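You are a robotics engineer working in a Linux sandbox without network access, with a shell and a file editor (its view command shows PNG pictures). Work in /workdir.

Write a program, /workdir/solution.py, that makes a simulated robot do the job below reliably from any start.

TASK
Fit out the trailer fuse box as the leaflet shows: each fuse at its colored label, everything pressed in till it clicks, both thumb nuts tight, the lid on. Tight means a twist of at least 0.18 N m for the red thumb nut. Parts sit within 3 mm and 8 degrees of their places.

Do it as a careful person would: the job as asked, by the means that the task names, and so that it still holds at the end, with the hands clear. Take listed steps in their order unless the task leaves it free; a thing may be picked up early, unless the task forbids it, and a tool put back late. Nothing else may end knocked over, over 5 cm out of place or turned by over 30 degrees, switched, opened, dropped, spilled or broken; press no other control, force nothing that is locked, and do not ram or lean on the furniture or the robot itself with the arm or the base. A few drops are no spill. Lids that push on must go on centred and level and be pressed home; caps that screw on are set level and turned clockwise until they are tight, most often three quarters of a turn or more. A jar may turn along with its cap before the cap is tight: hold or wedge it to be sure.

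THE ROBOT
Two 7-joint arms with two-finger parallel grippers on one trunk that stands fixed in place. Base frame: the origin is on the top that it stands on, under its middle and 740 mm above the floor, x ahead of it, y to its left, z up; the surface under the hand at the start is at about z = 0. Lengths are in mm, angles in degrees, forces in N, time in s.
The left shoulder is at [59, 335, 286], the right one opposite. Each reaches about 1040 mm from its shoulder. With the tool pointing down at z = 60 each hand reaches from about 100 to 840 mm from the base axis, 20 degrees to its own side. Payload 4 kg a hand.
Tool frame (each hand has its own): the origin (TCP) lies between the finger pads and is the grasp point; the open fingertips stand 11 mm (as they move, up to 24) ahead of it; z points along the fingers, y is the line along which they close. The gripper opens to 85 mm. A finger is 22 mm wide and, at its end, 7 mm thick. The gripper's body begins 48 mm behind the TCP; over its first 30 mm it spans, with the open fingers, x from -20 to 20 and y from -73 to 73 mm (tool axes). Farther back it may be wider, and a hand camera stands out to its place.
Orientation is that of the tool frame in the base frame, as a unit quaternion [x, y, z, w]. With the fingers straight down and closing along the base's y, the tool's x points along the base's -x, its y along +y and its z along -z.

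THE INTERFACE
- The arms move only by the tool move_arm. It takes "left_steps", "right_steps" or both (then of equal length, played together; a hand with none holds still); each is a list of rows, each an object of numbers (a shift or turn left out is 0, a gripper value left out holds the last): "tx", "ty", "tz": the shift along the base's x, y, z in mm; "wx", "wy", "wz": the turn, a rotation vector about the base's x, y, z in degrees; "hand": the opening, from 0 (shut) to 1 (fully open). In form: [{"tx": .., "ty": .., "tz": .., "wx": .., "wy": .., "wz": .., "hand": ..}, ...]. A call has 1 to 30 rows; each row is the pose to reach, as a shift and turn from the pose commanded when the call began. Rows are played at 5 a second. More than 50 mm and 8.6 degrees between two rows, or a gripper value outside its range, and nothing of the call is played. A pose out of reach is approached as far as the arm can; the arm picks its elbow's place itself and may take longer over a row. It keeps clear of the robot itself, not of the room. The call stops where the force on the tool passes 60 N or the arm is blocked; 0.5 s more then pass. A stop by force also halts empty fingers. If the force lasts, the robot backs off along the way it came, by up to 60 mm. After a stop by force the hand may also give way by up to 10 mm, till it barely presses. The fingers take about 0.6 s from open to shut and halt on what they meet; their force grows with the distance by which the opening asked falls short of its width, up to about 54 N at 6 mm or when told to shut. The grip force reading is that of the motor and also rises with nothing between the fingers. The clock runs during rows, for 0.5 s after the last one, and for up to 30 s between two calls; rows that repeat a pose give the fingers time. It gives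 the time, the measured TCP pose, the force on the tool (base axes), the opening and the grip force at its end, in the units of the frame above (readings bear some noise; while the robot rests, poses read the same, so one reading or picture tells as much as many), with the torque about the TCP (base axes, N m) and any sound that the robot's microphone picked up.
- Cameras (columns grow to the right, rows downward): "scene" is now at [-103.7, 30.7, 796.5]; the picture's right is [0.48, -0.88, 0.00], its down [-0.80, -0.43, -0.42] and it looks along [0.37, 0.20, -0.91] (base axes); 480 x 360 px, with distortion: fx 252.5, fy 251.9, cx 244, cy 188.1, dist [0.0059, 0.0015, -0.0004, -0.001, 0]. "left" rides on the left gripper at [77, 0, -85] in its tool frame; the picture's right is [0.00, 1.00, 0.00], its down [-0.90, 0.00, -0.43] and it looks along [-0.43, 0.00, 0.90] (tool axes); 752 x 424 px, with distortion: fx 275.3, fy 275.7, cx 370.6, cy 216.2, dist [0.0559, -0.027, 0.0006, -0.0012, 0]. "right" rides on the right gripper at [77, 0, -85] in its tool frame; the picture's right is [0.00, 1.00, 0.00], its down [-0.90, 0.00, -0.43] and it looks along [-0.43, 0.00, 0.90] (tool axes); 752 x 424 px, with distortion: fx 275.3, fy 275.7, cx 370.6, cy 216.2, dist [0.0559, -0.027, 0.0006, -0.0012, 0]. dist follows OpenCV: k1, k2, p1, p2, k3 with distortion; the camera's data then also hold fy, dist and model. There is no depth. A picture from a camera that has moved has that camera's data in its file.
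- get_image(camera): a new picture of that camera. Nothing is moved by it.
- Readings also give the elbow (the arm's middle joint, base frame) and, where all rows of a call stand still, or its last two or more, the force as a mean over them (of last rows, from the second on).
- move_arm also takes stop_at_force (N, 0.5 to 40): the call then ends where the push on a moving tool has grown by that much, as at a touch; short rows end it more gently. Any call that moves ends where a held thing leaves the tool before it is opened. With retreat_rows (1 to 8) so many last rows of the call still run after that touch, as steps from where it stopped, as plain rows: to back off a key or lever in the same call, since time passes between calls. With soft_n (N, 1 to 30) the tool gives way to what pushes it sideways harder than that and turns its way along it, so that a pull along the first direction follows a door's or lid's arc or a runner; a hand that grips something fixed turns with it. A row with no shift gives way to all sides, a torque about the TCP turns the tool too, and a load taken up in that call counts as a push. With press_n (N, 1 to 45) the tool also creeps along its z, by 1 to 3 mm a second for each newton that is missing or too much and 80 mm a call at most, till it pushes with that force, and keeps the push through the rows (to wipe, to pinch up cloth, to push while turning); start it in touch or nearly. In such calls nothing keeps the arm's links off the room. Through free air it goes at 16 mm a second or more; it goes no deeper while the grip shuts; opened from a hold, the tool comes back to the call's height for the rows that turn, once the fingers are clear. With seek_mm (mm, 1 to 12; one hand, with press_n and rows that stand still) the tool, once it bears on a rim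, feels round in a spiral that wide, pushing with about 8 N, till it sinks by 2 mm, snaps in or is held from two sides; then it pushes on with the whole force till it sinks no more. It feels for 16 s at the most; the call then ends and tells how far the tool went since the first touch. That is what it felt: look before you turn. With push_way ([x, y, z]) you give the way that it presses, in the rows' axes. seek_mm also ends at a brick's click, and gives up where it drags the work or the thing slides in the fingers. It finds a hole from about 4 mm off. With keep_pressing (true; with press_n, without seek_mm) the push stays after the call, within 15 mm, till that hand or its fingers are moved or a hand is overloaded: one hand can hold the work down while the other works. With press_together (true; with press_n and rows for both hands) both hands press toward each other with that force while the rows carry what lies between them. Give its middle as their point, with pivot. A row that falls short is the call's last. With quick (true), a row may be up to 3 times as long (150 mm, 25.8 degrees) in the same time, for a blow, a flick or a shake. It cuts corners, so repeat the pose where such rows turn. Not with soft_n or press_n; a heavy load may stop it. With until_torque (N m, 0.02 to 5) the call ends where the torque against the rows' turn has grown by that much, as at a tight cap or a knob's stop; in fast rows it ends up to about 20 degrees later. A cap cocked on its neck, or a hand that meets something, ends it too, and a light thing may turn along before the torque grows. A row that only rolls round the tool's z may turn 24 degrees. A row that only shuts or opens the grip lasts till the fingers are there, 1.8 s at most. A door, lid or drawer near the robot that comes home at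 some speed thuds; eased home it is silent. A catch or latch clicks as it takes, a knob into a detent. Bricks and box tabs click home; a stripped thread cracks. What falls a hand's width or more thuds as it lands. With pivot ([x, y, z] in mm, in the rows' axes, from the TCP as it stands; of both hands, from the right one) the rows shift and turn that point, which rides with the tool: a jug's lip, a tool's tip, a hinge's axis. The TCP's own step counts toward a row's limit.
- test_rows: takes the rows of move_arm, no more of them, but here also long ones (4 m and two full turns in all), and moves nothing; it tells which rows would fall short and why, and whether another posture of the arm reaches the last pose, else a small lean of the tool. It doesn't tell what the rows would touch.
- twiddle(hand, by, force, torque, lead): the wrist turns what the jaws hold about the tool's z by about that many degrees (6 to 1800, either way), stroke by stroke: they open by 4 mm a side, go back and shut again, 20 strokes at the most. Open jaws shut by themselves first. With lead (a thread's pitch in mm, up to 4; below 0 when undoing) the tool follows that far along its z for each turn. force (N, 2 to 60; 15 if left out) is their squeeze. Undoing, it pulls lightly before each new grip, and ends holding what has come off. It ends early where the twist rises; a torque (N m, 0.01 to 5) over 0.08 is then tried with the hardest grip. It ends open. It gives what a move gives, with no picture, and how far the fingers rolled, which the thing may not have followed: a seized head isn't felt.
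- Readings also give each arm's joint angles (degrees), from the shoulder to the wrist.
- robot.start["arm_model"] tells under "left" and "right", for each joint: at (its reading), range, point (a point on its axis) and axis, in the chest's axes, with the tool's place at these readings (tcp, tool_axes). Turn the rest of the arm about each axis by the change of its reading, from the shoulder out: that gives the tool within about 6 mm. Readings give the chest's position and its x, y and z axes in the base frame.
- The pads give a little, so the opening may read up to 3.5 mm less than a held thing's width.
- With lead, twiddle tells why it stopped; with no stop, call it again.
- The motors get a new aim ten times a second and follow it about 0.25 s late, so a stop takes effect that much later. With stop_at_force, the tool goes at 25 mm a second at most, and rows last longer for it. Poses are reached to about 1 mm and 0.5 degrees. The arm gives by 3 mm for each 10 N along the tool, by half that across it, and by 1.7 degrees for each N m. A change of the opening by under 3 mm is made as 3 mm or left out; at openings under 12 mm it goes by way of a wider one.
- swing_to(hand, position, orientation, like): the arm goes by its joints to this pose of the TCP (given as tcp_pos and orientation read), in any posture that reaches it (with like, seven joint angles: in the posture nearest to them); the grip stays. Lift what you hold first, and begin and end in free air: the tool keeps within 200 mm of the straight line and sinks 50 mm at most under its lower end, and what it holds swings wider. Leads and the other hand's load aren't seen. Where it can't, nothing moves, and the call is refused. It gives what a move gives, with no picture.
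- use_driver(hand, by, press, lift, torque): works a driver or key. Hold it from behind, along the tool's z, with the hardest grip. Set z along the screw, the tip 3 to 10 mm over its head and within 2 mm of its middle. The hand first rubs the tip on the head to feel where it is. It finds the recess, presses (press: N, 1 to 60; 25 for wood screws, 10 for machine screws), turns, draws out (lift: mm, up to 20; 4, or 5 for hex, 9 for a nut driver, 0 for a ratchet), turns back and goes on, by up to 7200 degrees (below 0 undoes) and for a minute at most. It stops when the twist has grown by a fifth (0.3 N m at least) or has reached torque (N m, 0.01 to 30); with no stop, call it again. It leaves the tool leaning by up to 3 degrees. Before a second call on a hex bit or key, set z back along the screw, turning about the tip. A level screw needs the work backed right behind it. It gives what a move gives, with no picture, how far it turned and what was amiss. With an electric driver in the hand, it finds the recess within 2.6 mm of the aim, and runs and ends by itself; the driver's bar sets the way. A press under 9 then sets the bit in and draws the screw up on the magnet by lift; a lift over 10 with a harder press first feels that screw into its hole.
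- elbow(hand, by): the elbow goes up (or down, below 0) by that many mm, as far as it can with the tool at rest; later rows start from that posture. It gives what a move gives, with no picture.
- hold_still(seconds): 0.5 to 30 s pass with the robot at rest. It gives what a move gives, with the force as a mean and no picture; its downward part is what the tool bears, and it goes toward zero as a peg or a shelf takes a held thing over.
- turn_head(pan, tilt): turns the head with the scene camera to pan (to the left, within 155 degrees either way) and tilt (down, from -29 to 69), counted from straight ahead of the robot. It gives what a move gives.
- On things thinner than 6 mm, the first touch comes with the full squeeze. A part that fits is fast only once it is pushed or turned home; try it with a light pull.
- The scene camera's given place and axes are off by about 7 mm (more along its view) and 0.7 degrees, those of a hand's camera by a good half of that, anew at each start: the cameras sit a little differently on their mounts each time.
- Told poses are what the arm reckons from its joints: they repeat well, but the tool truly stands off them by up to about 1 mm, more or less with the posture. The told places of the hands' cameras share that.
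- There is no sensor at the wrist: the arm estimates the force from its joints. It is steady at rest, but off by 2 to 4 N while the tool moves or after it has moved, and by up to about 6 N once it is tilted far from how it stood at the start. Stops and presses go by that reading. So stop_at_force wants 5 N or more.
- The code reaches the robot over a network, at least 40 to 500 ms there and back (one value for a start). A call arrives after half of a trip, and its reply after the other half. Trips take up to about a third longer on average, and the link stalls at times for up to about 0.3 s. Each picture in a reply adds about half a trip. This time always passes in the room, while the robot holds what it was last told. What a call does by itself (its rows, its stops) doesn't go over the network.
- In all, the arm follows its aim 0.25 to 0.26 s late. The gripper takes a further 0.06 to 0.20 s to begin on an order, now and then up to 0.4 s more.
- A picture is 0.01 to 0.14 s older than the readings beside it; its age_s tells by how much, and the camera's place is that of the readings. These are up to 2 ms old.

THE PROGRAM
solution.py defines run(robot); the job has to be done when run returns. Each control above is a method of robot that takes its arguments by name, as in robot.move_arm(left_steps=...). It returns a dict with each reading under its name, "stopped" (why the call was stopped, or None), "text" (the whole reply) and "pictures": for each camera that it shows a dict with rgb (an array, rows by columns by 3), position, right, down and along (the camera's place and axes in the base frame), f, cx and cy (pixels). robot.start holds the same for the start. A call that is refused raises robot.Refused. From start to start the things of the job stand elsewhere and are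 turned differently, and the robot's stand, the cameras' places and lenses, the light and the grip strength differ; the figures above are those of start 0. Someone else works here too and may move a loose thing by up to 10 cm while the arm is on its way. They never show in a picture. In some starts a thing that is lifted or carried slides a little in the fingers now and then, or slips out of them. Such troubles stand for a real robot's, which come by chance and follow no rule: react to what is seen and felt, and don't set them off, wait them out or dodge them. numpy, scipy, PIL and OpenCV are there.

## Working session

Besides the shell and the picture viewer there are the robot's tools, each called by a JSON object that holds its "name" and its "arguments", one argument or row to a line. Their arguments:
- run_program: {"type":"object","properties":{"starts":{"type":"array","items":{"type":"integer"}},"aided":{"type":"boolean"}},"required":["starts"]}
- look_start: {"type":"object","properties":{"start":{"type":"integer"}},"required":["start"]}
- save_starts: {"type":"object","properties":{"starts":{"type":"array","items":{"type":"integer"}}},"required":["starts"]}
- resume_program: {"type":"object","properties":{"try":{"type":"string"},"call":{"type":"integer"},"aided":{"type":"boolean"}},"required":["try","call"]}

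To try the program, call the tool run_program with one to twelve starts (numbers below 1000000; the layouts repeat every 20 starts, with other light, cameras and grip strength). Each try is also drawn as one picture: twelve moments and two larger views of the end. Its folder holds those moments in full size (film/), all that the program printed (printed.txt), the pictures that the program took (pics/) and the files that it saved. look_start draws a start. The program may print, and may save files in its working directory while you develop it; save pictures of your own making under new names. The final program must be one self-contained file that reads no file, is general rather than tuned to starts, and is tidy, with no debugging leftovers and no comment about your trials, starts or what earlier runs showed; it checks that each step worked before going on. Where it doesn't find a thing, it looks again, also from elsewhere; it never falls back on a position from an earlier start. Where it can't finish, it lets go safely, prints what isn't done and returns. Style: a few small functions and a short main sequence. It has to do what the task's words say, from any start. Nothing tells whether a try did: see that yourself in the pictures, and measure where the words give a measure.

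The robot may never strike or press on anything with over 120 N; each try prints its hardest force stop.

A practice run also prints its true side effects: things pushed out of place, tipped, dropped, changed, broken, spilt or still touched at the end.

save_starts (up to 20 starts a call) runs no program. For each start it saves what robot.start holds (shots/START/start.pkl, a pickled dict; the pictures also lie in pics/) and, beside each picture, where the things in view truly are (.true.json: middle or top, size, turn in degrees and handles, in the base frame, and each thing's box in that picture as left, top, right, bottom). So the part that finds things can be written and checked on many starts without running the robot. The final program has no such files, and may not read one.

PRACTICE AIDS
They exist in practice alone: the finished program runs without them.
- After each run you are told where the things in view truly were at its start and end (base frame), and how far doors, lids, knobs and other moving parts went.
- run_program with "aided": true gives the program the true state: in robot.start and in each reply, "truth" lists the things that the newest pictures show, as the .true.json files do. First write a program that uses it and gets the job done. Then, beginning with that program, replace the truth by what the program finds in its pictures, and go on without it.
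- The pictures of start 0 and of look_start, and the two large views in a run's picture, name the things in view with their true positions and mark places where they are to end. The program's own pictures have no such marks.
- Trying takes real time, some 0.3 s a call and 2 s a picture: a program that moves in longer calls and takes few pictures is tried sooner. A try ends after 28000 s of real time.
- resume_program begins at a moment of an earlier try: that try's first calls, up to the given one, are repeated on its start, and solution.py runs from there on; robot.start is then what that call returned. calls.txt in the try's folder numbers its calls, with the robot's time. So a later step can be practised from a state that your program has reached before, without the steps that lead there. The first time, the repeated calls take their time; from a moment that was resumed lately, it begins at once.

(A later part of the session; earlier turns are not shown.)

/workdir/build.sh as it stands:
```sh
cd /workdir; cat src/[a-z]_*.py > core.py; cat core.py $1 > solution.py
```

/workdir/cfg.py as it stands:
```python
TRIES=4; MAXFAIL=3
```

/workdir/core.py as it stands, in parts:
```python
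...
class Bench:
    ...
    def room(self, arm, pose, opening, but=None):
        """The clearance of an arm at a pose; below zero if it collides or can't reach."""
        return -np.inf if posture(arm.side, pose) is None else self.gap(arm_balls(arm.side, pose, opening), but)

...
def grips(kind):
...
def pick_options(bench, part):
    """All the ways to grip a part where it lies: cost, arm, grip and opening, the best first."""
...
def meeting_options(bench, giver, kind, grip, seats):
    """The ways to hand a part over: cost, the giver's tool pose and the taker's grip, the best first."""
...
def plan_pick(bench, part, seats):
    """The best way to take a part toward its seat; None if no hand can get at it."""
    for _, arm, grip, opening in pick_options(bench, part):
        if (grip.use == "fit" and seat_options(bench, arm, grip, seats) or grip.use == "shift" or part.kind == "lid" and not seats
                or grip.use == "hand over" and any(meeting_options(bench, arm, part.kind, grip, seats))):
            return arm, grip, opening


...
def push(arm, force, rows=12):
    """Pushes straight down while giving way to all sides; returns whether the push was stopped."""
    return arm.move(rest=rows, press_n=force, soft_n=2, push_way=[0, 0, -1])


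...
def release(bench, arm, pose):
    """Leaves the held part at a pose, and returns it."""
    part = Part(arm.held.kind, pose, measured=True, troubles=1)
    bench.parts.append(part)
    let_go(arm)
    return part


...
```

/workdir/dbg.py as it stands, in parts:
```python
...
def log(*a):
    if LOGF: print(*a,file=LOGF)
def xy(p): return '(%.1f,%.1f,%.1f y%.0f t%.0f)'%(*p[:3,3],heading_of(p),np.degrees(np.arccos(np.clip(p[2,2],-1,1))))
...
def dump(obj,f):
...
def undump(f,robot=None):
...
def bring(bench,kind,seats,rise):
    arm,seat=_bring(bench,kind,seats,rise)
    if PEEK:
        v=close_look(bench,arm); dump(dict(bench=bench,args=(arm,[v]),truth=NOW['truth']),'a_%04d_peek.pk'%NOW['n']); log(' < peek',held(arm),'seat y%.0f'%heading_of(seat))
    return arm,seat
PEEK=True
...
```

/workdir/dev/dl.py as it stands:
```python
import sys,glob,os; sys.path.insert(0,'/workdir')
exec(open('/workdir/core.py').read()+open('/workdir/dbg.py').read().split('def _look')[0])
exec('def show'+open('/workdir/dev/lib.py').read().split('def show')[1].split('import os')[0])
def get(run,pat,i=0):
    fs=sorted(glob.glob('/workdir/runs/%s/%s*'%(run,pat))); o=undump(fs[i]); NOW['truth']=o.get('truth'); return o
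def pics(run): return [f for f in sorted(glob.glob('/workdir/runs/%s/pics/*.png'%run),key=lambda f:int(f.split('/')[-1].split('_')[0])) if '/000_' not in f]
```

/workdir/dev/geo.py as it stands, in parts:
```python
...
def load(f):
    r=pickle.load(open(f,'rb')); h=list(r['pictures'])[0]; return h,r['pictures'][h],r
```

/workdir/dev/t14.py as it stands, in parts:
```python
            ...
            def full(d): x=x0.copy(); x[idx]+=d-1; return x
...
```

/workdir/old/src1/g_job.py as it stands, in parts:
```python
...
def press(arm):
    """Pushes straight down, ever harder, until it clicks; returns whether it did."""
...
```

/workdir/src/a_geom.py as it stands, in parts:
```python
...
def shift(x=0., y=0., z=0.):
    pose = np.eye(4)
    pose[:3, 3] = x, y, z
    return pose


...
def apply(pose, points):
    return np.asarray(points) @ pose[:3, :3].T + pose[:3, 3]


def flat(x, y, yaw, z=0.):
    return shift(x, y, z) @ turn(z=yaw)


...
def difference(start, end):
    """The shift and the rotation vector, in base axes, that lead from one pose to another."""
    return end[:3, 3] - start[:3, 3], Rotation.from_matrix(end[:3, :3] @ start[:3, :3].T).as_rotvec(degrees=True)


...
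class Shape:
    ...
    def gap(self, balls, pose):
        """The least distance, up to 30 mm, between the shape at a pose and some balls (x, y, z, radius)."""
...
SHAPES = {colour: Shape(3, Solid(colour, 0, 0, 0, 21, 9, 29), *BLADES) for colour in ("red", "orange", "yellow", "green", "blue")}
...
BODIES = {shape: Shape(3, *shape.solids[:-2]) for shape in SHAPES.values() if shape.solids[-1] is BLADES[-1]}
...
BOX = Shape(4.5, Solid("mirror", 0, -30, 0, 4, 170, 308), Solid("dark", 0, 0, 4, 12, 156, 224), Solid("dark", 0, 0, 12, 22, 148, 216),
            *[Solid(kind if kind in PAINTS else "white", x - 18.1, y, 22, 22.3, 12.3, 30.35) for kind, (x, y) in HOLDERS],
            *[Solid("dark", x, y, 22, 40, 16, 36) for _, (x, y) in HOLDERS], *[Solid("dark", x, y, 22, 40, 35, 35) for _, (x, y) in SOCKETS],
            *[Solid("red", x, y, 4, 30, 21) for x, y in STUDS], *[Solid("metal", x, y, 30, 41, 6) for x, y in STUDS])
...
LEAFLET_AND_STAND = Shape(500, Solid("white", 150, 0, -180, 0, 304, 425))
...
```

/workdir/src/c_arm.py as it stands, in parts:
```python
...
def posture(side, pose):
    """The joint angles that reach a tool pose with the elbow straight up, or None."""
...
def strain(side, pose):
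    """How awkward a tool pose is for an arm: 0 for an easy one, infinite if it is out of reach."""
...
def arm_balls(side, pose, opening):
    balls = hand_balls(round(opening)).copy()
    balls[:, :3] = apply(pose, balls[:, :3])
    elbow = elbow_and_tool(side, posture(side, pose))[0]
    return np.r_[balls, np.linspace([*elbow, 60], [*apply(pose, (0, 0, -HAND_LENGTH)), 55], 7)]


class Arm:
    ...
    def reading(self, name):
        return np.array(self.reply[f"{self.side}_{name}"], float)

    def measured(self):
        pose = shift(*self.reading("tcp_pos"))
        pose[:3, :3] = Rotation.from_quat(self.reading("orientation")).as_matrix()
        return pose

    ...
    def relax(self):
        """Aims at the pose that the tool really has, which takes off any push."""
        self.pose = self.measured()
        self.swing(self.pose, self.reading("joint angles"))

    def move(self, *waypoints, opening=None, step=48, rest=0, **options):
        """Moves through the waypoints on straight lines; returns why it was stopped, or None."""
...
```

```bash
cd /workdir/dev; cat > t30.py <<'E'
from dl import *
import glob
f=[f for f in sorted(glob.glob('/workdir/runs/019_start0/a_*plan_pick.pk')) if int(f.split('a_')[-1][:4])>=276][0]
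o=undump(f); b,p,seats=o['args']
print([(q.kind,q.fitted,apply(inv(b.fixtures[BOX]),q.middle).round().tolist()) for q in b.parts])
for c,a,g,op in pick_options(b,p)[:6]: print('%.1f'%c,a.side,g.use,op,len(list(meeting_options(b,a,p.kind,g,seats))) if g.use=='hand over' else '')
for a in b.arms:
    for g in grips('blue')[:2]:
        for s in seats:
            pose=a.box@s@g.pose; print(a.side,strain(a.side,pose),b.room(a,shift(z=3)@pose,15))
E
python t30.py; cd ..; sh build.sh "dbg.py cfg.py"; cd dev; sh par t21.py
```

```text
[('red', False, [10.0, -294.0, 32.0]), ('breaker', False, [55.0, -432.0, 38.0]), ('green', False, [55.0, -386.0, 32.0]), ('yellow', False, [55.0, -341.0, 32.0]), ('main fuse', False, [-43.0, -280.0, 29.0]), ('nut', False, [-43.0, -430.0, 32.0]), ('nut', False, [-43.0, -370.0, 32.0]), ('orange', False, [103.0, -201.0, 5.0]), ('blue', False, [160.0, -273.0, 5.0]), ('lid', False, [-49.0, 386.0, 38.0]), ('relay', True, [47.0, 78.0, 48.0]), ('flasher', True, [47.0, 26.0, 50.0]), ('relay', True, [47.0, -26.0, 48.0]), ('relay', True, [47.0, -78.0, 48.0]), ('green', True, [-6.0, 80.0, 46.0]), ('yellow', True, [-6.0, 40.0, 46.0]), ('breaker', True, [-6.0, 0.0, 50.0]), ('orange', True, [-6.0, -40.0, 46.0])]
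13.6 right shift 49.0 
14.0 right shift 49.0 
14.0 left shift 49.0 
14.2 right shift 49.0 
14.4 left shift 49.0 
14.5 right shift 49.0 
left inf -inf
left inf -inf
left inf -inf
left inf -inf
right 0.00015415185021530045 6.843333333333334
right 3.3279931577287014 6.843333333333334
right 3.3279931577287014 6.843333333333334
right 0.00015415185021530045 6.843333333333334
1 27s {}  breaker:99(307.5,21.1,22.0 y0.7)
     [rel [307,90,18] t90]Rs16/29 [fla [152,-191,14] t90]Ls16/0 Lh Lh Rf Rf Rf Lh Rf Rf [ora [251,111,9] t90]Rs16/0 Rf Rf Rf Lf Lf Lf 26s
3 31s {}  blue:11
     Rh Rh [rel [251,-73,16] t87]Ls16/6 [rel [309,88,18] t89]Ls16/0 Lf Rf Rf Lh [blu [467,-46,25] t39]Ls16/20 Lf [ora [393,72,6] t98]NONE Rf Rh Rf Lf Rf Lf 26s
4 25s {'relay': 1} 
     [rel [121,48,14] t89]Ls16/14 Lh [rel [131,101,14] t90]Ls16/15 Rf Rf Rf Rf Rf Rf Lh Rf Rf Rf Lf Lf Lf 23s
5 27s {}  main fuse:99(322.3,109.8,14.8 y-100.0)
     Rh Lh [rel [449,129,17] t96]Ls16/6 Rh Rf Rf Rf Lh [blu [468,-25,25] t39]Ls16/13 Rf [ora [358,91,10] t103]NONE Rf Rh Rf [mai [322,103,16] t77]NONE Rf Lf 25s
6 26s {} 
     Rh Rh Lh Lh Lf Rf Rf Lh [blu [577,18,5] t90]Ls16/15 Lf Lh Rf Rf Rf Lf Rf Lf 27s
7 27s {}  relay:13
     [rel [306,-217,15] t95]Rs16/27 Rh Lh [rel [345,137,18] t90]Ls16/45 Lf Rf Rf [ora [385,80,6] t95]Ls16/13 Lf Lf [ora [482,82,5] t90]Ls16/15 Rf Rf Rf Lf Rf Lf 28s
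8 30s {}  flasher:3
     [rel [457,-79,14] t89]Rs16/14 Rh [rel [452,-445,14] t89]Rs16/29 Rh Rf Rf Rf Rh Rh [red [266,-393,32] t0]Rs16/14 [ora [346,-236,5] t90]Ls16/0 [yel [365,-394,22] t143]Rs16/12 Rf Rf [mai [211,-394,29] t0]Ls16/15 [nut [237,-480,32] t0]Rs16/15 Lf 16s
9 28s {} 
     Rh [fla [218,-433,14] t90]Rs16/15 Rh Lh Rf Rf Rf Rf Rh Rf [ora [407,-324,7] t85]Ls16/25 Rf [gre [455,-492,25] t39]Rs16/35 Rf Rf Rf Lf 17s
11 24s {}  relay:7
     [rel [458,217,14] t90]Ls16/15 Rh [rel [457,-215,14] t90]Rs16/14 Lf Rf Rf Lf Lf Lf [ora [402,91,9] t89]Ls16/0 [yel [609,-4,5] t90]Rs16/15 Rf Rf Lf Rf Lf 25s
12 24s {} 
     Rh Rh Lh Rh Rf Rf Rf Rf Rf Rf Rh Rf Rf Rf [mai [278,-372,29] t0]Ls16/15 Rf Lf 18s
```

```bash
cd /workdir/dev; cat >> t30.py <<'E'
print(p.pose.round(2))
for a in b.arms:
  for g in grips('blue'):
    pose=p.pose@g.pose
    if g.use=='hand over' and pose[2,2]<-.6:
        balls=arm_balls(a.side,pose,g.width)
        print(a.side,xy(pose),'%.1f'%strain(a.side,pose),b.room(a,pose,g.width,p),[round(b.room(a,pose,g.width+s,p),1) for s in (16,11,7)],b.room(a,pose@shift(z=-50),g.width+16,p),[round(s.gap(balls,q),1) for s,q in b.fixtures.items()])
E
python t30.py | tail -12
```

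```text
[[  0.   -1.    0.  409.9]
 [  0.    0.    1.  -12.9]
 [ -1.   -0.    0.    4.5]
 [  0.    0.    0.    1. ]]
left (409.9,-10.4,23.2 y-92 t180) 0.0 -5.800028060233373 [np.float64(-4.7), np.float64(-5.4), np.float64(-5.9)] 29.384086119137805 [np.float64(30.0), np.float64(20.5), np.float64(30.0), np.float64(30.0), np.float64(-5.8)]
left (409.9,-10.4,23.2 y88 t180) 0.2 -5.800028060233373 [np.float64(-4.7), np.float64(-5.4), np.float64(-5.9)] 29.384086119137777 [np.float64(30.0), np.float64(20.5), np.float64(30.0), np.float64(30.0), np.float64(-5.8)]
left (409.9,-10.4,24.7 y-92 t180) 0.0 -5.100042122175829 [np.float64(-5.8), np.float64(-5.1), np.float64(-4.6)] 29.588551280667616 [np.float64(30.0), np.float64(20.5), np.float64(30.0), np.float64(30.0), np.float64(-5.1)]
left (409.9,-10.4,24.7 y88 t180) 0.2 -5.100042122175829 [np.float64(-5.8), np.float64(-5.1), np.float64(-4.6)] 29.588551280667616 [np.float64(30.0), np.float64(20.5), np.float64(30.0), np.float64(30.0), np.float64(-5.1)]
right (409.9,-10.4,23.2 y-92 t180) 0.2 -5.800028060233373 [np.float64(-4.7), np.float64(-5.4), np.float64(-5.9)] 29.384086119137805 [np.float64(30.0), np.float64(20.5), np.float64(30.0), np.float64(30.0), np.float64(-5.8)]
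right (409.9,-10.4,23.2 y88 t180) 0.0 -5.800028060233373 [np.float64(-4.7), np.float64(-5.4), np.float64(-5.9)] 29.384086119137777 [np.float64(30.0), np.float64(20.5), np.float64(30.0), np.float64(30.0), np.float64(-5.8)]
right (409.9,-10.4,24.7 y-92 t180) 0.2 -5.100042122175829 [np.float64(-5.8), np.float64(-5.1), np.float64(-4.6)] 29.588551280667616 [np.float64(30.0), np.float64(20.5), np.float64(30.0), np.float64(30.0), np.float64(-5.1)]
right (409.9,-10.4,24.7 y88 t180) 0.0 -5.100042122175829 [np.float64(-5.8), np.float64(-5.1), np.float64(-4.6)] 29.588551280667616 [np.float64(30.0), np.float64(20.5), np.float64(30.0), np.float64(30.0), np.float64(-5.1)]
```

```bash
cd /workdir/dev; sed -i 's/>=276\]\[0\]/>=276][1]/' t30.py; python t30.py | tail -n +2 | sed 's/np.float64//g' | cut -c1-150 | grep -v "^left inf\|^ \["
```

```text
11.9 right shift 49.0 
12.0 right shift 49.0 
12.6 left shift 49.0 
12.8 left shift 49.0 
13.0 right shift 49.0 
13.2 right shift 49.0 
right 0.00015415185021530045 6.843333333333334
right 3.3279931577287014 6.843333333333334
right 3.3279931577287014 6.843333333333334
right 0.00015415185021530045 6.843333333333334
[[ -0.   -0.    1.  445.4]
left (447.9,-20.1,23.2 y-180 t180) 0.3 -2.348531639648286 [(-6.3), (-5.1), (-4.1)] 14.36979022566507 [(30.0), (-2.3), (30.0), (30.0), (30.0)]
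left (447.9,-20.1,23.2 y0 t180) 0.0 -2.348531639648286 [(-6.3), (-5.1), (-4.1)] 14.369790225665128 [(30.0), (-2.3), (30.0), (30.0), (30.0)]
left (447.9,-20.1,24.7 y-180 t180) 0.3 -2.3485331055248935 [(-5.7), (-5.1), (-4.1)] 15.019559013565612 [(30.0), (-2.3), (30.0), (30.0), (30.0)]
left (447.9,-20.1,24.7 y0 t180) 0.0 -2.348533105524922 [(-5.7), (-5.1), (-4.1)] 15.019559013565612 [(30.0), (-2.3), (30.0), (30.0), (30.0)]
right (447.9,-20.1,23.2 y-180 t180) 0.4 -2.348531639648286 [(-6.3), (-5.1), (-4.1)] 14.36979022566507 [(30.0), (-2.3), (30.0), (30.0), (30.0)]
right (447.9,-20.1,23.2 y0 t180) 0.0 -2.348531639648286 [(-6.3), (-5.1), (-4.1)] 14.369790225665128 [(30.0), (-2.3), (30.0), (30.0), (30.0)]
right (447.9,-20.1,24.7 y-180 t180) 0.4 -2.3485331055248935 [(-5.7), (-5.1), (-4.1)] 15.019559013565612 [(30.0), (-2.3), (30.0), (30.0), (30.0)]
right (447.9,-20.1,24.7 y0 t180) 0.0 -2.348533105524922 [(-5.7), (-5.1), (-4.1)] 15.019559013565612 [(30.0), (-2.3), (30.0), (30.0), (30.0)]
```

```bash
cd /workdir
cat > cfg.py <<'E'
TRIES=1; MAXFAIL=9; ONLY=[0,1,2,4,5,6,9,11,12,13]; PEEK=True
OFF=iter([(0,0),(0,0),(1.3,0),(0,0),(1,0),(0,0),(0,1.5),(-1.7,0),(0,-2.2),(2.2,0)])
def plug_in(bench, kind, place):
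    global LOGF
    arm, seat = bring(bench, kind, [flat(*place, yaw, 35) for yaw in ((0, 180) if SHAPES[kind] in BODIES else (0,))], 16)
    off=np.array(next(OFF)); idle=arm.reading('force'); m0=arm.reading('moment'); rows=[]; keep,LOGF=LOGF,None
    for i in range(40):
        foot=arm.measured()@inv(arm.grip.pose); push=arm.reading('force')-idle
        rows.append(np.r_[foot[:3,3]-seat[:3,3],push,difference(seat,foot)[1],arm.reading('moment')-m0,arm.pose[:3,3]-arm.measured()[:3,3],arm.clicked])
        if arm.clicked or push[2]>50: break
        if arm.move(shift(*(seat[:2,3]+off-foot[:2,3]+.15*push[:2]),-1.5)@arm.pose,rest=1): rows.append(rows[-1]*0+arm.clicked); break
    LOGF=keep; arm.relax(); pickle.dump(dict(kind=kind,off=off,rows=np.array(rows),side=arm.side,tool=arm.pose,joints=arm.reading('joint angles')),open('press_%04d.pk'%NOW['n'],'wb'))
    log(' < pressed',kind,off,arm.clicked,rows[-1][:6])
    release(bench,arm,seat).fitted=True
E
sh build.sh "dbg.py cfg.py"
```

```text
(no output)
```

{"name": "run_program", "arguments": {
  "starts": [9,12],
  "aided": true
}}

```text
start 9: the program ran to its end; ended at 1133 s after 532 calls; force stops 0; side effects: none; picture: runs/020_start9/film.png
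truly, at the start (base frame, mm): main fuse middle [307.0, -410.0, 29.0], turned 0.0 degrees; green blade fuse middle [360.0, -516.0, 27.0], turned -90.0 degrees; yellow blade fuse middle [405.0, -470.0, 27.0], turned -90.0 degrees; circuit breaker middle [405.0, -562.0, 32.0], turned -90.0 degrees; orange blade fuse middle [360.0, -378.0, 27.0], turned -90.0 degrees; blue blade fuse middle [538.0, -392.0, 5.0], turned 174.0 degrees; red blade fuse middle [360.0, -424.0, 27.0], turned -90.0 degrees; orange blade fuse middle [410.0, -328.0, 6.0], turned -144.0 degrees; yellow blade fuse middle [360.0, -470.0, 27.0], turned -90.0 degrees; green blade fuse middle [459.0, -492.0, 19.0], turned 90.0 degrees; circuit breaker middle [360.0, -562.0, 32.0], turned -90.0 degrees; plug-in relay middle [246.0, -598.0, 14.0], turned 146.0 degrees; turn signal flasher middle [212.0, -432.0, 14.0], turned 7.0 degrees; plug-in relay middle [230.0, -157.0, 14.0], turned -109.0 degrees; plug-in relay middle [317.0, -658.0, 14.0], turned -139.0 degrees; red thumb nut middle [307.0, -500.0, 32.0], turned -90.0 degrees
truly, at the end (base frame, mm): main fuse middle [307.0, -410.0, 29.0], turned 0.0 degrees; green blade fuse middle [360.0, -51.0, 35.0], turned 89.0 degrees; yellow blade fuse middle [303.0, -130.0, 40.0], turned 90.0 degrees; circuit breaker middle [303.0, -210.0, 45.0], turned 90.0 degrees; orange blade fuse middle [360.0, -378.0, 27.0], turned -90.0 degrees; blue blade fuse middle [538.0, -392.0, 5.0], turned 174.0 degrees; red blade fuse middle [303.0, -50.0, 40.0], turned -90.0 degrees; orange blade fuse middle [410.0, -328.0, 6.0], turned -144.0 degrees; yellow blade fuse middle [344.0, -90.0, 40.0], turned 90.0 degrees; green blade fuse middle [143.0, 122.0, 5.0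], turned -121.0 degrees; circuit breaker middle [344.0, -130.0, 46.0], turned 90.0 degrees; plug-in relay middle [396.0, -156.0, 43.0], turned -90.0 degrees; turn signal flasher middle [330.0, 60.0, 14.0], turned -180.0 degrees; plug-in relay middle [230.0, -157.0, 14.0], turned -109.0 degrees; plug-in relay middle [396.0, -52.0, 43.0], turned -90.0 degrees; red thumb nut middle [307.0, -500.0, 32.0], turned -90.0 degrees
flasher at (47, 26): it doesn't come to lie well
Not done: flasher at (47, 26)
green at (-47, -40): the fingers didn't get hold of it
Not done: green at (-47, -40)

start 12: the program ran to its end; ended at 942 s after 482 calls; force stops 0; side effects: none; picture: runs/020_start12/film.png
truly, at the start (base frame, mm): main fuse middle [278.0, -372.0, 29.0], turned 12.0 degrees; green blade fuse middle [351.0, -465.0, 27.0], turned -78.0 degrees; yellow blade fuse middle [386.0, -411.0, 27.0], turned -78.0 degrees; circuit breaker middle [405.0, -501.0, 32.0], turned -78.0 degrees; orange blade fuse middle [323.0, -330.0, 27.0], turned -78.0 degrees; blue blade fuse middle [377.0, -366.0, 27.0], turned -78.0 degrees; red blade fuse middle [333.0, -375.0, 27.0], turned -78.0 degrees; orange blade fuse middle [460.0, -236.0, 5.0], turned -58.0 degrees; yellow blade fuse middle [342.0, -420.0, 27.0], turned -78.0 degrees; green blade fuse middle [395.0, -456.0, 27.0], turned -78.0 degrees; circuit breaker middle [361.0, -510.0, 32.0], turned -78.0 degrees; plug-in relay middle [334.0, -214.0, 18.0], turned -93.0 degrees; turn signal flasher middle [353.0, -577.0, 14.0], turned -86.0 degrees; plug-in relay middle [257.0, -530.0, 14.0], turned -2.0 degrees; plug-in relay middle [494.0, -110.0, 14.0], turned -102.0 degrees; red thumb nut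 middle [296.0, -460.0, 32.0], turned -78.0 degrees
truly, at the end (base frame, mm): main fuse middle [277.0, -372.0, 29.0], turned 12.0 degrees; green blade fuse middle [344.0, 50.0, 40.0], turned 90.0 degrees; yellow blade fuse middle [303.0, -30.0, 40.0], turned 90.0 degrees; circuit breaker middle [160.0, -105.0, 5.0], turned 101.0 degrees; orange blade fuse middle [323.0, -330.0, 27.0], turned -78.0 degrees; blue blade fuse middle [376.0, -366.0, 27.0], turned -78.0 degrees; red blade fuse middle [303.0, 50.0, 40.0], turned 90.0 degrees; orange blade fuse middle [460.0, -236.0, 5.0], turned -58.0 degrees; yellow blade fuse middle [344.0, 10.0, 40.0], turned 90.0 degrees; green blade fuse middle [303.0, -70.0, 42.0], turned 90.0 degrees; circuit breaker middle [344.0, -30.0, 45.0], turned 90.0 degrees; plug-in relay middle [334.0, -214.0, 18.0], turned -93.0 degrees; turn signal flasher middle [396.0, -4.0, 45.0], turned -90.0 degrees; plug-in relay middle [396.0, -56.0, 43.0], turned -90.0 degrees; plug-in relay middle [396.0, 48.0, 43.0], turned -90.0 degrees; red thumb nut middle [296.0, -460.0, 32.0], turned -78.0 degrees
```

```bash
cd /workdir; grep -h "pressed\|peek" runs/020_start*/log.txt | sed 's/grip.*| / /; s/  */ /g; s/ < //' | cut -c1-100; cat > dev/t31.py <<'E'
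import pickle,glob,sys,numpy as np,cv2
fs=sorted(glob.glob('/workdir/runs/%s_start*/press_*.pk'%sys.argv[1])); ims=[]
for f in fs:
    d=pickle.load(open(f,'rb')); r=d['rows']; im=np.full((220,300,3),255,np.uint8); X=lambda z:(290-14*z)
    for z in (0,5,10,15): cv2.line(im,(int(X(z)),0),(int(X(z)),220),(220,220,220))
    for y in (10,50,90,130,150,170,190,210): cv2.line(im,(0,y),(300,y),(220,220,220) if y not in(130,170) else (150,150,150))
    for k,c,y0,s in((5,(0,0,0),130,2),(0,(0,0,255),170,10),(1,(0,160,0),170,10),(7,(255,0,0),170,10)):
        p=np.c_[X(r[:,2]),y0-s*r[:,k]].astype(np.int32); cv2.polylines(im,[p],False,c)
        for q in p: cv2.circle(im,tuple(q.tolist()),2,c,-1)
    cv2.putText(im,'%s %s %s %s c%d'%(f.split('/')[-2][9:],d['kind'],d['side'][0],d['off'],r[-1,-1]),(2,22),0,.45,(0,0,0)); ims.append(im)
while len(ims)%5: ims.append(ims[0]*0)
cv2.imwrite('/workdir/tmp/m.png',np.vstack([np.hstack(ims[i:i+5]) for i in range(0,len(ims),5)]))
E
python dev/t31.py 020
```

```text
peek left fit err [-0.1 0.4 0.1] true y-90.0 t0 seat y-0
pressed relay [0 0] True [ 0.2 -0.3 1.2 -0.2 -1.5 27.6]
peek left fit err [ 0.2 -0.5 0.5] true y-90.0 t1 seat y-0
pressed flasher [0 0] True [ 0.3 -0.2 0.1 -0.9 1.4 13.9]
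peek left fit err [0.4 0.2 0.8] true y-90.0 t0 seat y-0
pressed relay [1.3 0. ] True [ 0.8 -0.1 1.2 -3.9 1.3 19.1]
peek right fit err [-0.2 -0.7 -0.4] true y90.0 t0 seat y-180
pressed green [0 0] True [-0.1 0.3 0.1 0. 1.8 29.4]
peek right fit err [ 0.2 -0. -0.2] true y90.0 t0 seat y-180
pressed yellow [1 0] True [ 0.4 0.4 0.6 -3.7 1.9 14.7]
peek right fit err [ 0.2 -0.1 -0.5] true y90.0 t0 seat y-180
pressed breaker [0 0] True [ 0.3 0.1 -0.2 -0.9 -1.7 13.6]
peek right fit err [-0. -0.2 -0.7] true y90.0 t0 seat y-180
pressed red [0. 1.5] True [ 0.6 0.9 -0.3 0.7 -2. 46.2]
peek right fit err [-0.2 0.7 -0.3] true y90.0 t0 seat y-180
pressed yellow [-1.7 0. ] True [-0.1 0.2 0.3 9. 1.1 27.3]
peek right fit err [ 0.5 -0.5 -0.2] true y90.0 t0 seat y-180
pressed green [ 0. -2.2] False [ 0.3 0. 1.4 -1.4 6.3 50.1]
peek right fit err [-0.2 0. 0. ] true y90.0 t0 seat y-180
pressed breaker [2.2 0. ] False [ 2.6 0.2 11.4 -0.8 -1.2 54.4]
peek left fit err [-0.2 0.7 1.2] true y-90.0 t0 seat y-0
pressed relay [0 0] True [-0.3 -0.1 1.7 -2.7 -0.9 27.7]
peek left fit err [-0.8 0. -0.6] true y-90.0 t0 seat y-0
pressed relay [0 0] True [-0.4 -0.3 -0.2 -1.8 -1.8 38.2]
peek right fit err [-0.4 -0.1 -0.5] true y90.0 t0 seat y-180
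pressed green [1.3 0. ] False [ 1.3 0.5 11.7 -2.3 -1.3 51.2]
peek right fit err [ 0.3 -0.3 -0.7] true y90.0 t0 seat y-180
pressed yellow [0 0] True [-0.3 -0. 0.1 -1.9 0. 19.3]
peek right fit err [-0.4 0.9 -0.3] true y90.0 t0 seat y-180
pressed breaker [1 0] False [ 1.7 0.8 11.5 0.2 3.2 51.8]
peek right fit err [ 0.2 -0.3 -0.7] true y-90.0 t0 seat y0
pressed red [0 0] True [-0.5 0.1 -0.1 -2.9 1.6 27.1]
peek right fit err [-0.5 -0.6 0.2] true y90.0 t0 seat y-180
pressed yellow [0. 1.5] True [-0.2 0.2 -0.5 -3.7 -5.3 40.9]
peek right fit err [ 0.1 0.6 -0.7] true y90.0 t0 seat y-180
pressed breaker [-1.7 0. ] True [-0.7 1.2 0. 5. 3.5 7.8]
```

View /workdir/tmp/m.png

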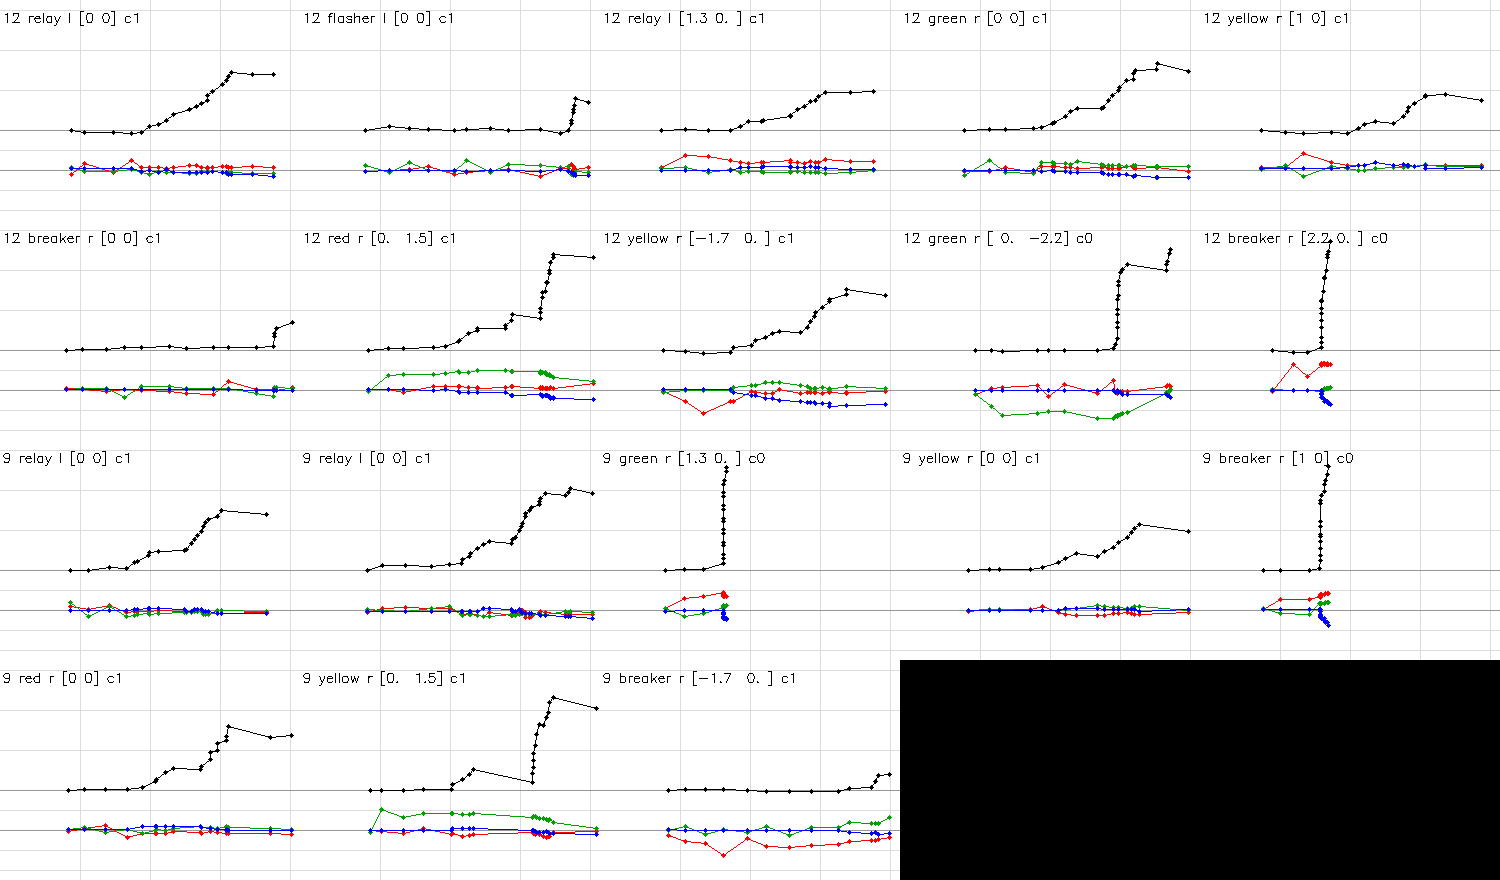

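```bash
cd /workdir; ./lg 020_start9 1 | grep "<\|!" | grep -v "set_down" | cut -c1-150; ./lg 020_start9 12 | grep -v "swing\|w 8[45]" | cut -c1-150; ./lg 020_start12 13 | tail -8 | cut -c1-150
```

```text
 < measure ('flasher', True, 'est [212 -432 14] y-81 t90 | err [-0.5 -0. 0. ] true y7.0 t91')
 < plan_pick ('right', 'shift', (47.0), '(221.3,-430.5,28.5 y9 t165)')
 < pick right shift grip [-1.5 -14.3 19.5] est [212 -432 65] y-82 t90 | err [0.2 -0.3 0. ] true y-41.0 t90
 < measure ('flasher', True, 'est [331 59 14] y90 t90 | err [-0.2 0.2 0. ] true y180.0 t91')
 < plan_pick ('right', 'shift', (47.0), '(324.8,59.2,29.0 y0 t180)')
 < pick right shift grip [-1.5 -15.4 15.3] est [331 59 64] y90 t90 | err [0.6 0.3 -0.2] true y152.0 t90
 < measure ('flasher', True, 'est [330 60 14] y91 t90 | err [0.3 -0.2 0. ] true y-179.0 t91')
 < plan_pick ('right', 'shift', (47.0), '(324.3,59.7,29.0 y1 t180)')
 < pick right shift grip [-1.5 -15.2 15.4] est [330 59 64] y90 t90 | err [0. 0.4 0.2] true y179.0 t90
 < measure ('flasher', True, 'est [330 60 14] y91 t90 | err [0.4 -0.4 0. ] true y-180.0 t91')
 < plan_pick ('right', 'shift', (47.0), '(324.4,59.5,29.0 y1 t180)')
 < pick right shift grip [-1.5 -15.2 15.4] est [330 59 64] y91 t90 | err [-0. 0.3 -0.1] true y169.0 t91
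 < measure ('flasher', True, 'est [331 60 14] y91 t90 | err [0.5 -0.2 0. ] true y-180.0 t91')
 < plan_pick ('right', 'shift', (47.0), '(324.5,59.7,29.0 y1 t180)')
 < pick right shift grip [-1.5 -15.1 15.5] est [330 59 64] y90 t90 | err [0.9 0.2 -0.2] true y160.0 t91
 < recover 
STEP 12 green at (-47, -40) call 459 clock 970.8 cpu 79
 < measure ('green', True, 'est [458 -492 19] y179 t43 | err [0.3 -0.1 -0. ] true y90.0 t47')
 < plan_pick ('right', 'shift', (45.0), '(454.7,-492.3,45.5 y-0 t178)')
 #470 1005s move_ r n2 -> [456. -492.6 95.9] F [-0.6 -1.6 -0.7] w 45.2 
 #472 1006s move_ r n2 -> [456. -492.6 95.8] F [-0.6 -1.7 -0.6] w 45.2 
 #473 1010s move_ r n3 {'stop_at_force': 12} -> [454.9 -492. 45.4] F [-0.4 -1.6 -0.7] w 45.2 
 #474 1011s move_ r n2 -> [455. -492.1 45.7] F [-0.3 -2.3 0.4] w 29.2 
 #475 1012s move_ r n2 -> [454. -492.3 96.3] F [-0.8 -0.4 -0.8] w 29.2 
 < pick right shift grip [-16.1 0. 26.1] est [457 -492 70] y179 t43 | err [0.2 -0.1 -0.4] true y90.0 t47
 > set_down 
 #476 1014s move_ r n2 -> [455.9 -492.3 150.7] F [-0.5 0.2 -0.6] w 29.2 
 #478 1024s move_ r n5 -> [248.4 68.8 74.2] F [-3.1 -1.2 -0.7] w 29.2 
 #479 1026s move_ r n2 {'stop_at_force': 10} -> [248.8 69.1 24.6] F [-3. -0.8 -0.4] w 29.2 
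 #480 1028s move_ r n2 -> [248.9 69.2 24.4] F [-2.8 -0.3 -0.7] w 43.7 
 #481 1029s move_ r n2 -> [279.4 51.7 59.8] F [-2.8 -2.8 -1.7] w 43.7 
 < set_down 
 #482 1031s move_ r n4 -> [357.1 5.9 150.3] F [-3.1 -1.6 -2.3] w 43.7 
 < measure ('green', True, 'est [230 79 5] y-11 t90 | err [0.2 -0.7 -0.5] true y-120.0 t90')
 < plan_pick ('right', 'hand over', (45.0), '(228.4,80.3,23.2 y151 t180)')
 #493 1066s move_ r n2 -> [228.4 79.2 73.3] F [-0.6 0.3 0.1] w 44.9 
 #495 1068s move_ r n2 -> [229.2 81.1 73.2] F [-0.4 0. 0. ] w 44.9 
 #496 1071s move_ r n3 {'stop_at_force': 12} -> [229.1 80.8 23.1] F [0.2 0.5 -0.3] w 44.9 
 #497 1072s move_ r n2 -> [229.2 81.3 23.8] F [-0.3 0.6 1.1] w 0.0 
 ! pick the fingers didn't get hold of it
 > recover 
 #500 1076s move_ r n2 -> [229.1 81.4 24.2] F [0.4 0.6 1.1] w 10.1 
 #501 1077s move_ r n2 -> [228.8 81.1 74.1] F [-0.8 -0.5 -0.9] w 10.1 
 < recover 
NOT DONE
 < peek right fit grip [0. -0.4 36.3] est [303 -110 60] y-180 t0 | err [-0.2 0. 0. ] true y90.0 t0 seat y-180
 #478 932s swing r n0 -> [304.8 -110. 82.7] F [1.4 -0.9 1.7] w 8.9 
 < pressed breaker [2.2 0. ] False [2.6 0.2 11.4 -0.8 -1.2 54.4]
 #479 934s move_ r n2 -> [304.8 -110. 82.7] F [1.3 -0.9 1.4] w 17.5 
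 #480 935s move_ r n2 -> [303.5 -111.6 132.8] F [0.7 0.6 -0.1] w 17.5 
 #481 940s swing r n0 -> [289.9 -600.2 330. ] F [0.7 0.8 1.6] w 17.5 
 #482 942s move_ r n1 -> [289.9 -600.3 329.8] F [0.8 0.8 1.6] w 85.1 
END call 482 clock 941.8 cpu 61
```

```bash
cd /workdir/dev; cat > t30.py <<'E'
from dl import *
import glob
run,n=sys.argv[1],int(sys.argv[2])
f=[f for f in sorted(glob.glob('/workdir/runs/%s/a_*plan_pick.pk'%run)) if int(f.split('a_')[-1][:4])>=n][int(sys.argv[3])]
o=undump(f); b,p,seats=o['args']
print(p.kind,xy(p.pose),[(q.kind,q.fitted,apply(inv(b.fixtures[BOX]),q.middle).round().tolist()) for q in b.parts if not q.measured or q.fitted], xy(inv(b.fixtures[BOX])@b.fixtures[LEAFLET_AND_STAND]))
for c,a,g,op in pick_options(b,p)[:6]: print('%.1f'%c,a.side,g.use,op,len(list(meeting_options(b,a,p.kind,g,seats))) if g.use=='hand over' else '')
for a in b.arms:
    for g in grips(p.kind)[:2]:
        for s in seats:
            pose=a.box@s@g.pose; balls=arm_balls(a.side,shift(z=3)@pose,g.width+6) if posture(a.side,pose) is not None else np.zeros((1,4)); print(a.side,'%.1f %.1f'%(strain(a.side,pose),b.room(a,shift(z=3)@pose,g.width+6)),[int(s.gap(balls,q)) for s,q in b.fixtures.items()])
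E
grep "STEP 1" ../runs/020_start9/log.txt | head -1; python t30.py 020_start9 100 1
```

```text
STEP 1 flasher at (47, 26) call 112 clock 305.7 cpu 46
flasher (340.3,60.8,14.0 y90 t90) [('main fuse', False, [-44.0, -280.0, 29.0]), ('nut', False, [-44.0, -370.0, 32.0]), ('nut', False, [-44.0, -430.0, 32.0]), ('green', False, [104.0, -362.0, 26.0]), ('orange', False, [55.0, -193.0, 8.0]), ('blue', False, [189.0, -255.0, 5.0]), ('lid', False, [-6.0, 338.0, 38.0]), ('relay', False, [-98.0, -469.0, 14.0]), ('relay', False, [-114.0, -25.0, 14.0]), ('relay', True, [47.0, 78.0, 48.0])] (180.3,-18.9,0.0 y3 t62)
9.7 right shift 47.0 
9.8 right shift 47.0 
9.9 right shift 47.0 
9.9 right shift 47.0 
10.0 right hand over 42.0 62
10.1 right hand over 42.0 62
left 0.1 7.5 [30, 30, 14, 30, 30]
left 0.0 7.5 [30, 30, 14, 30, 30]
right 0.7 7.6 [30, 30, 14, 30, 30]
right 0.0 7.6 [30, 30, 14, 30, 30]
```

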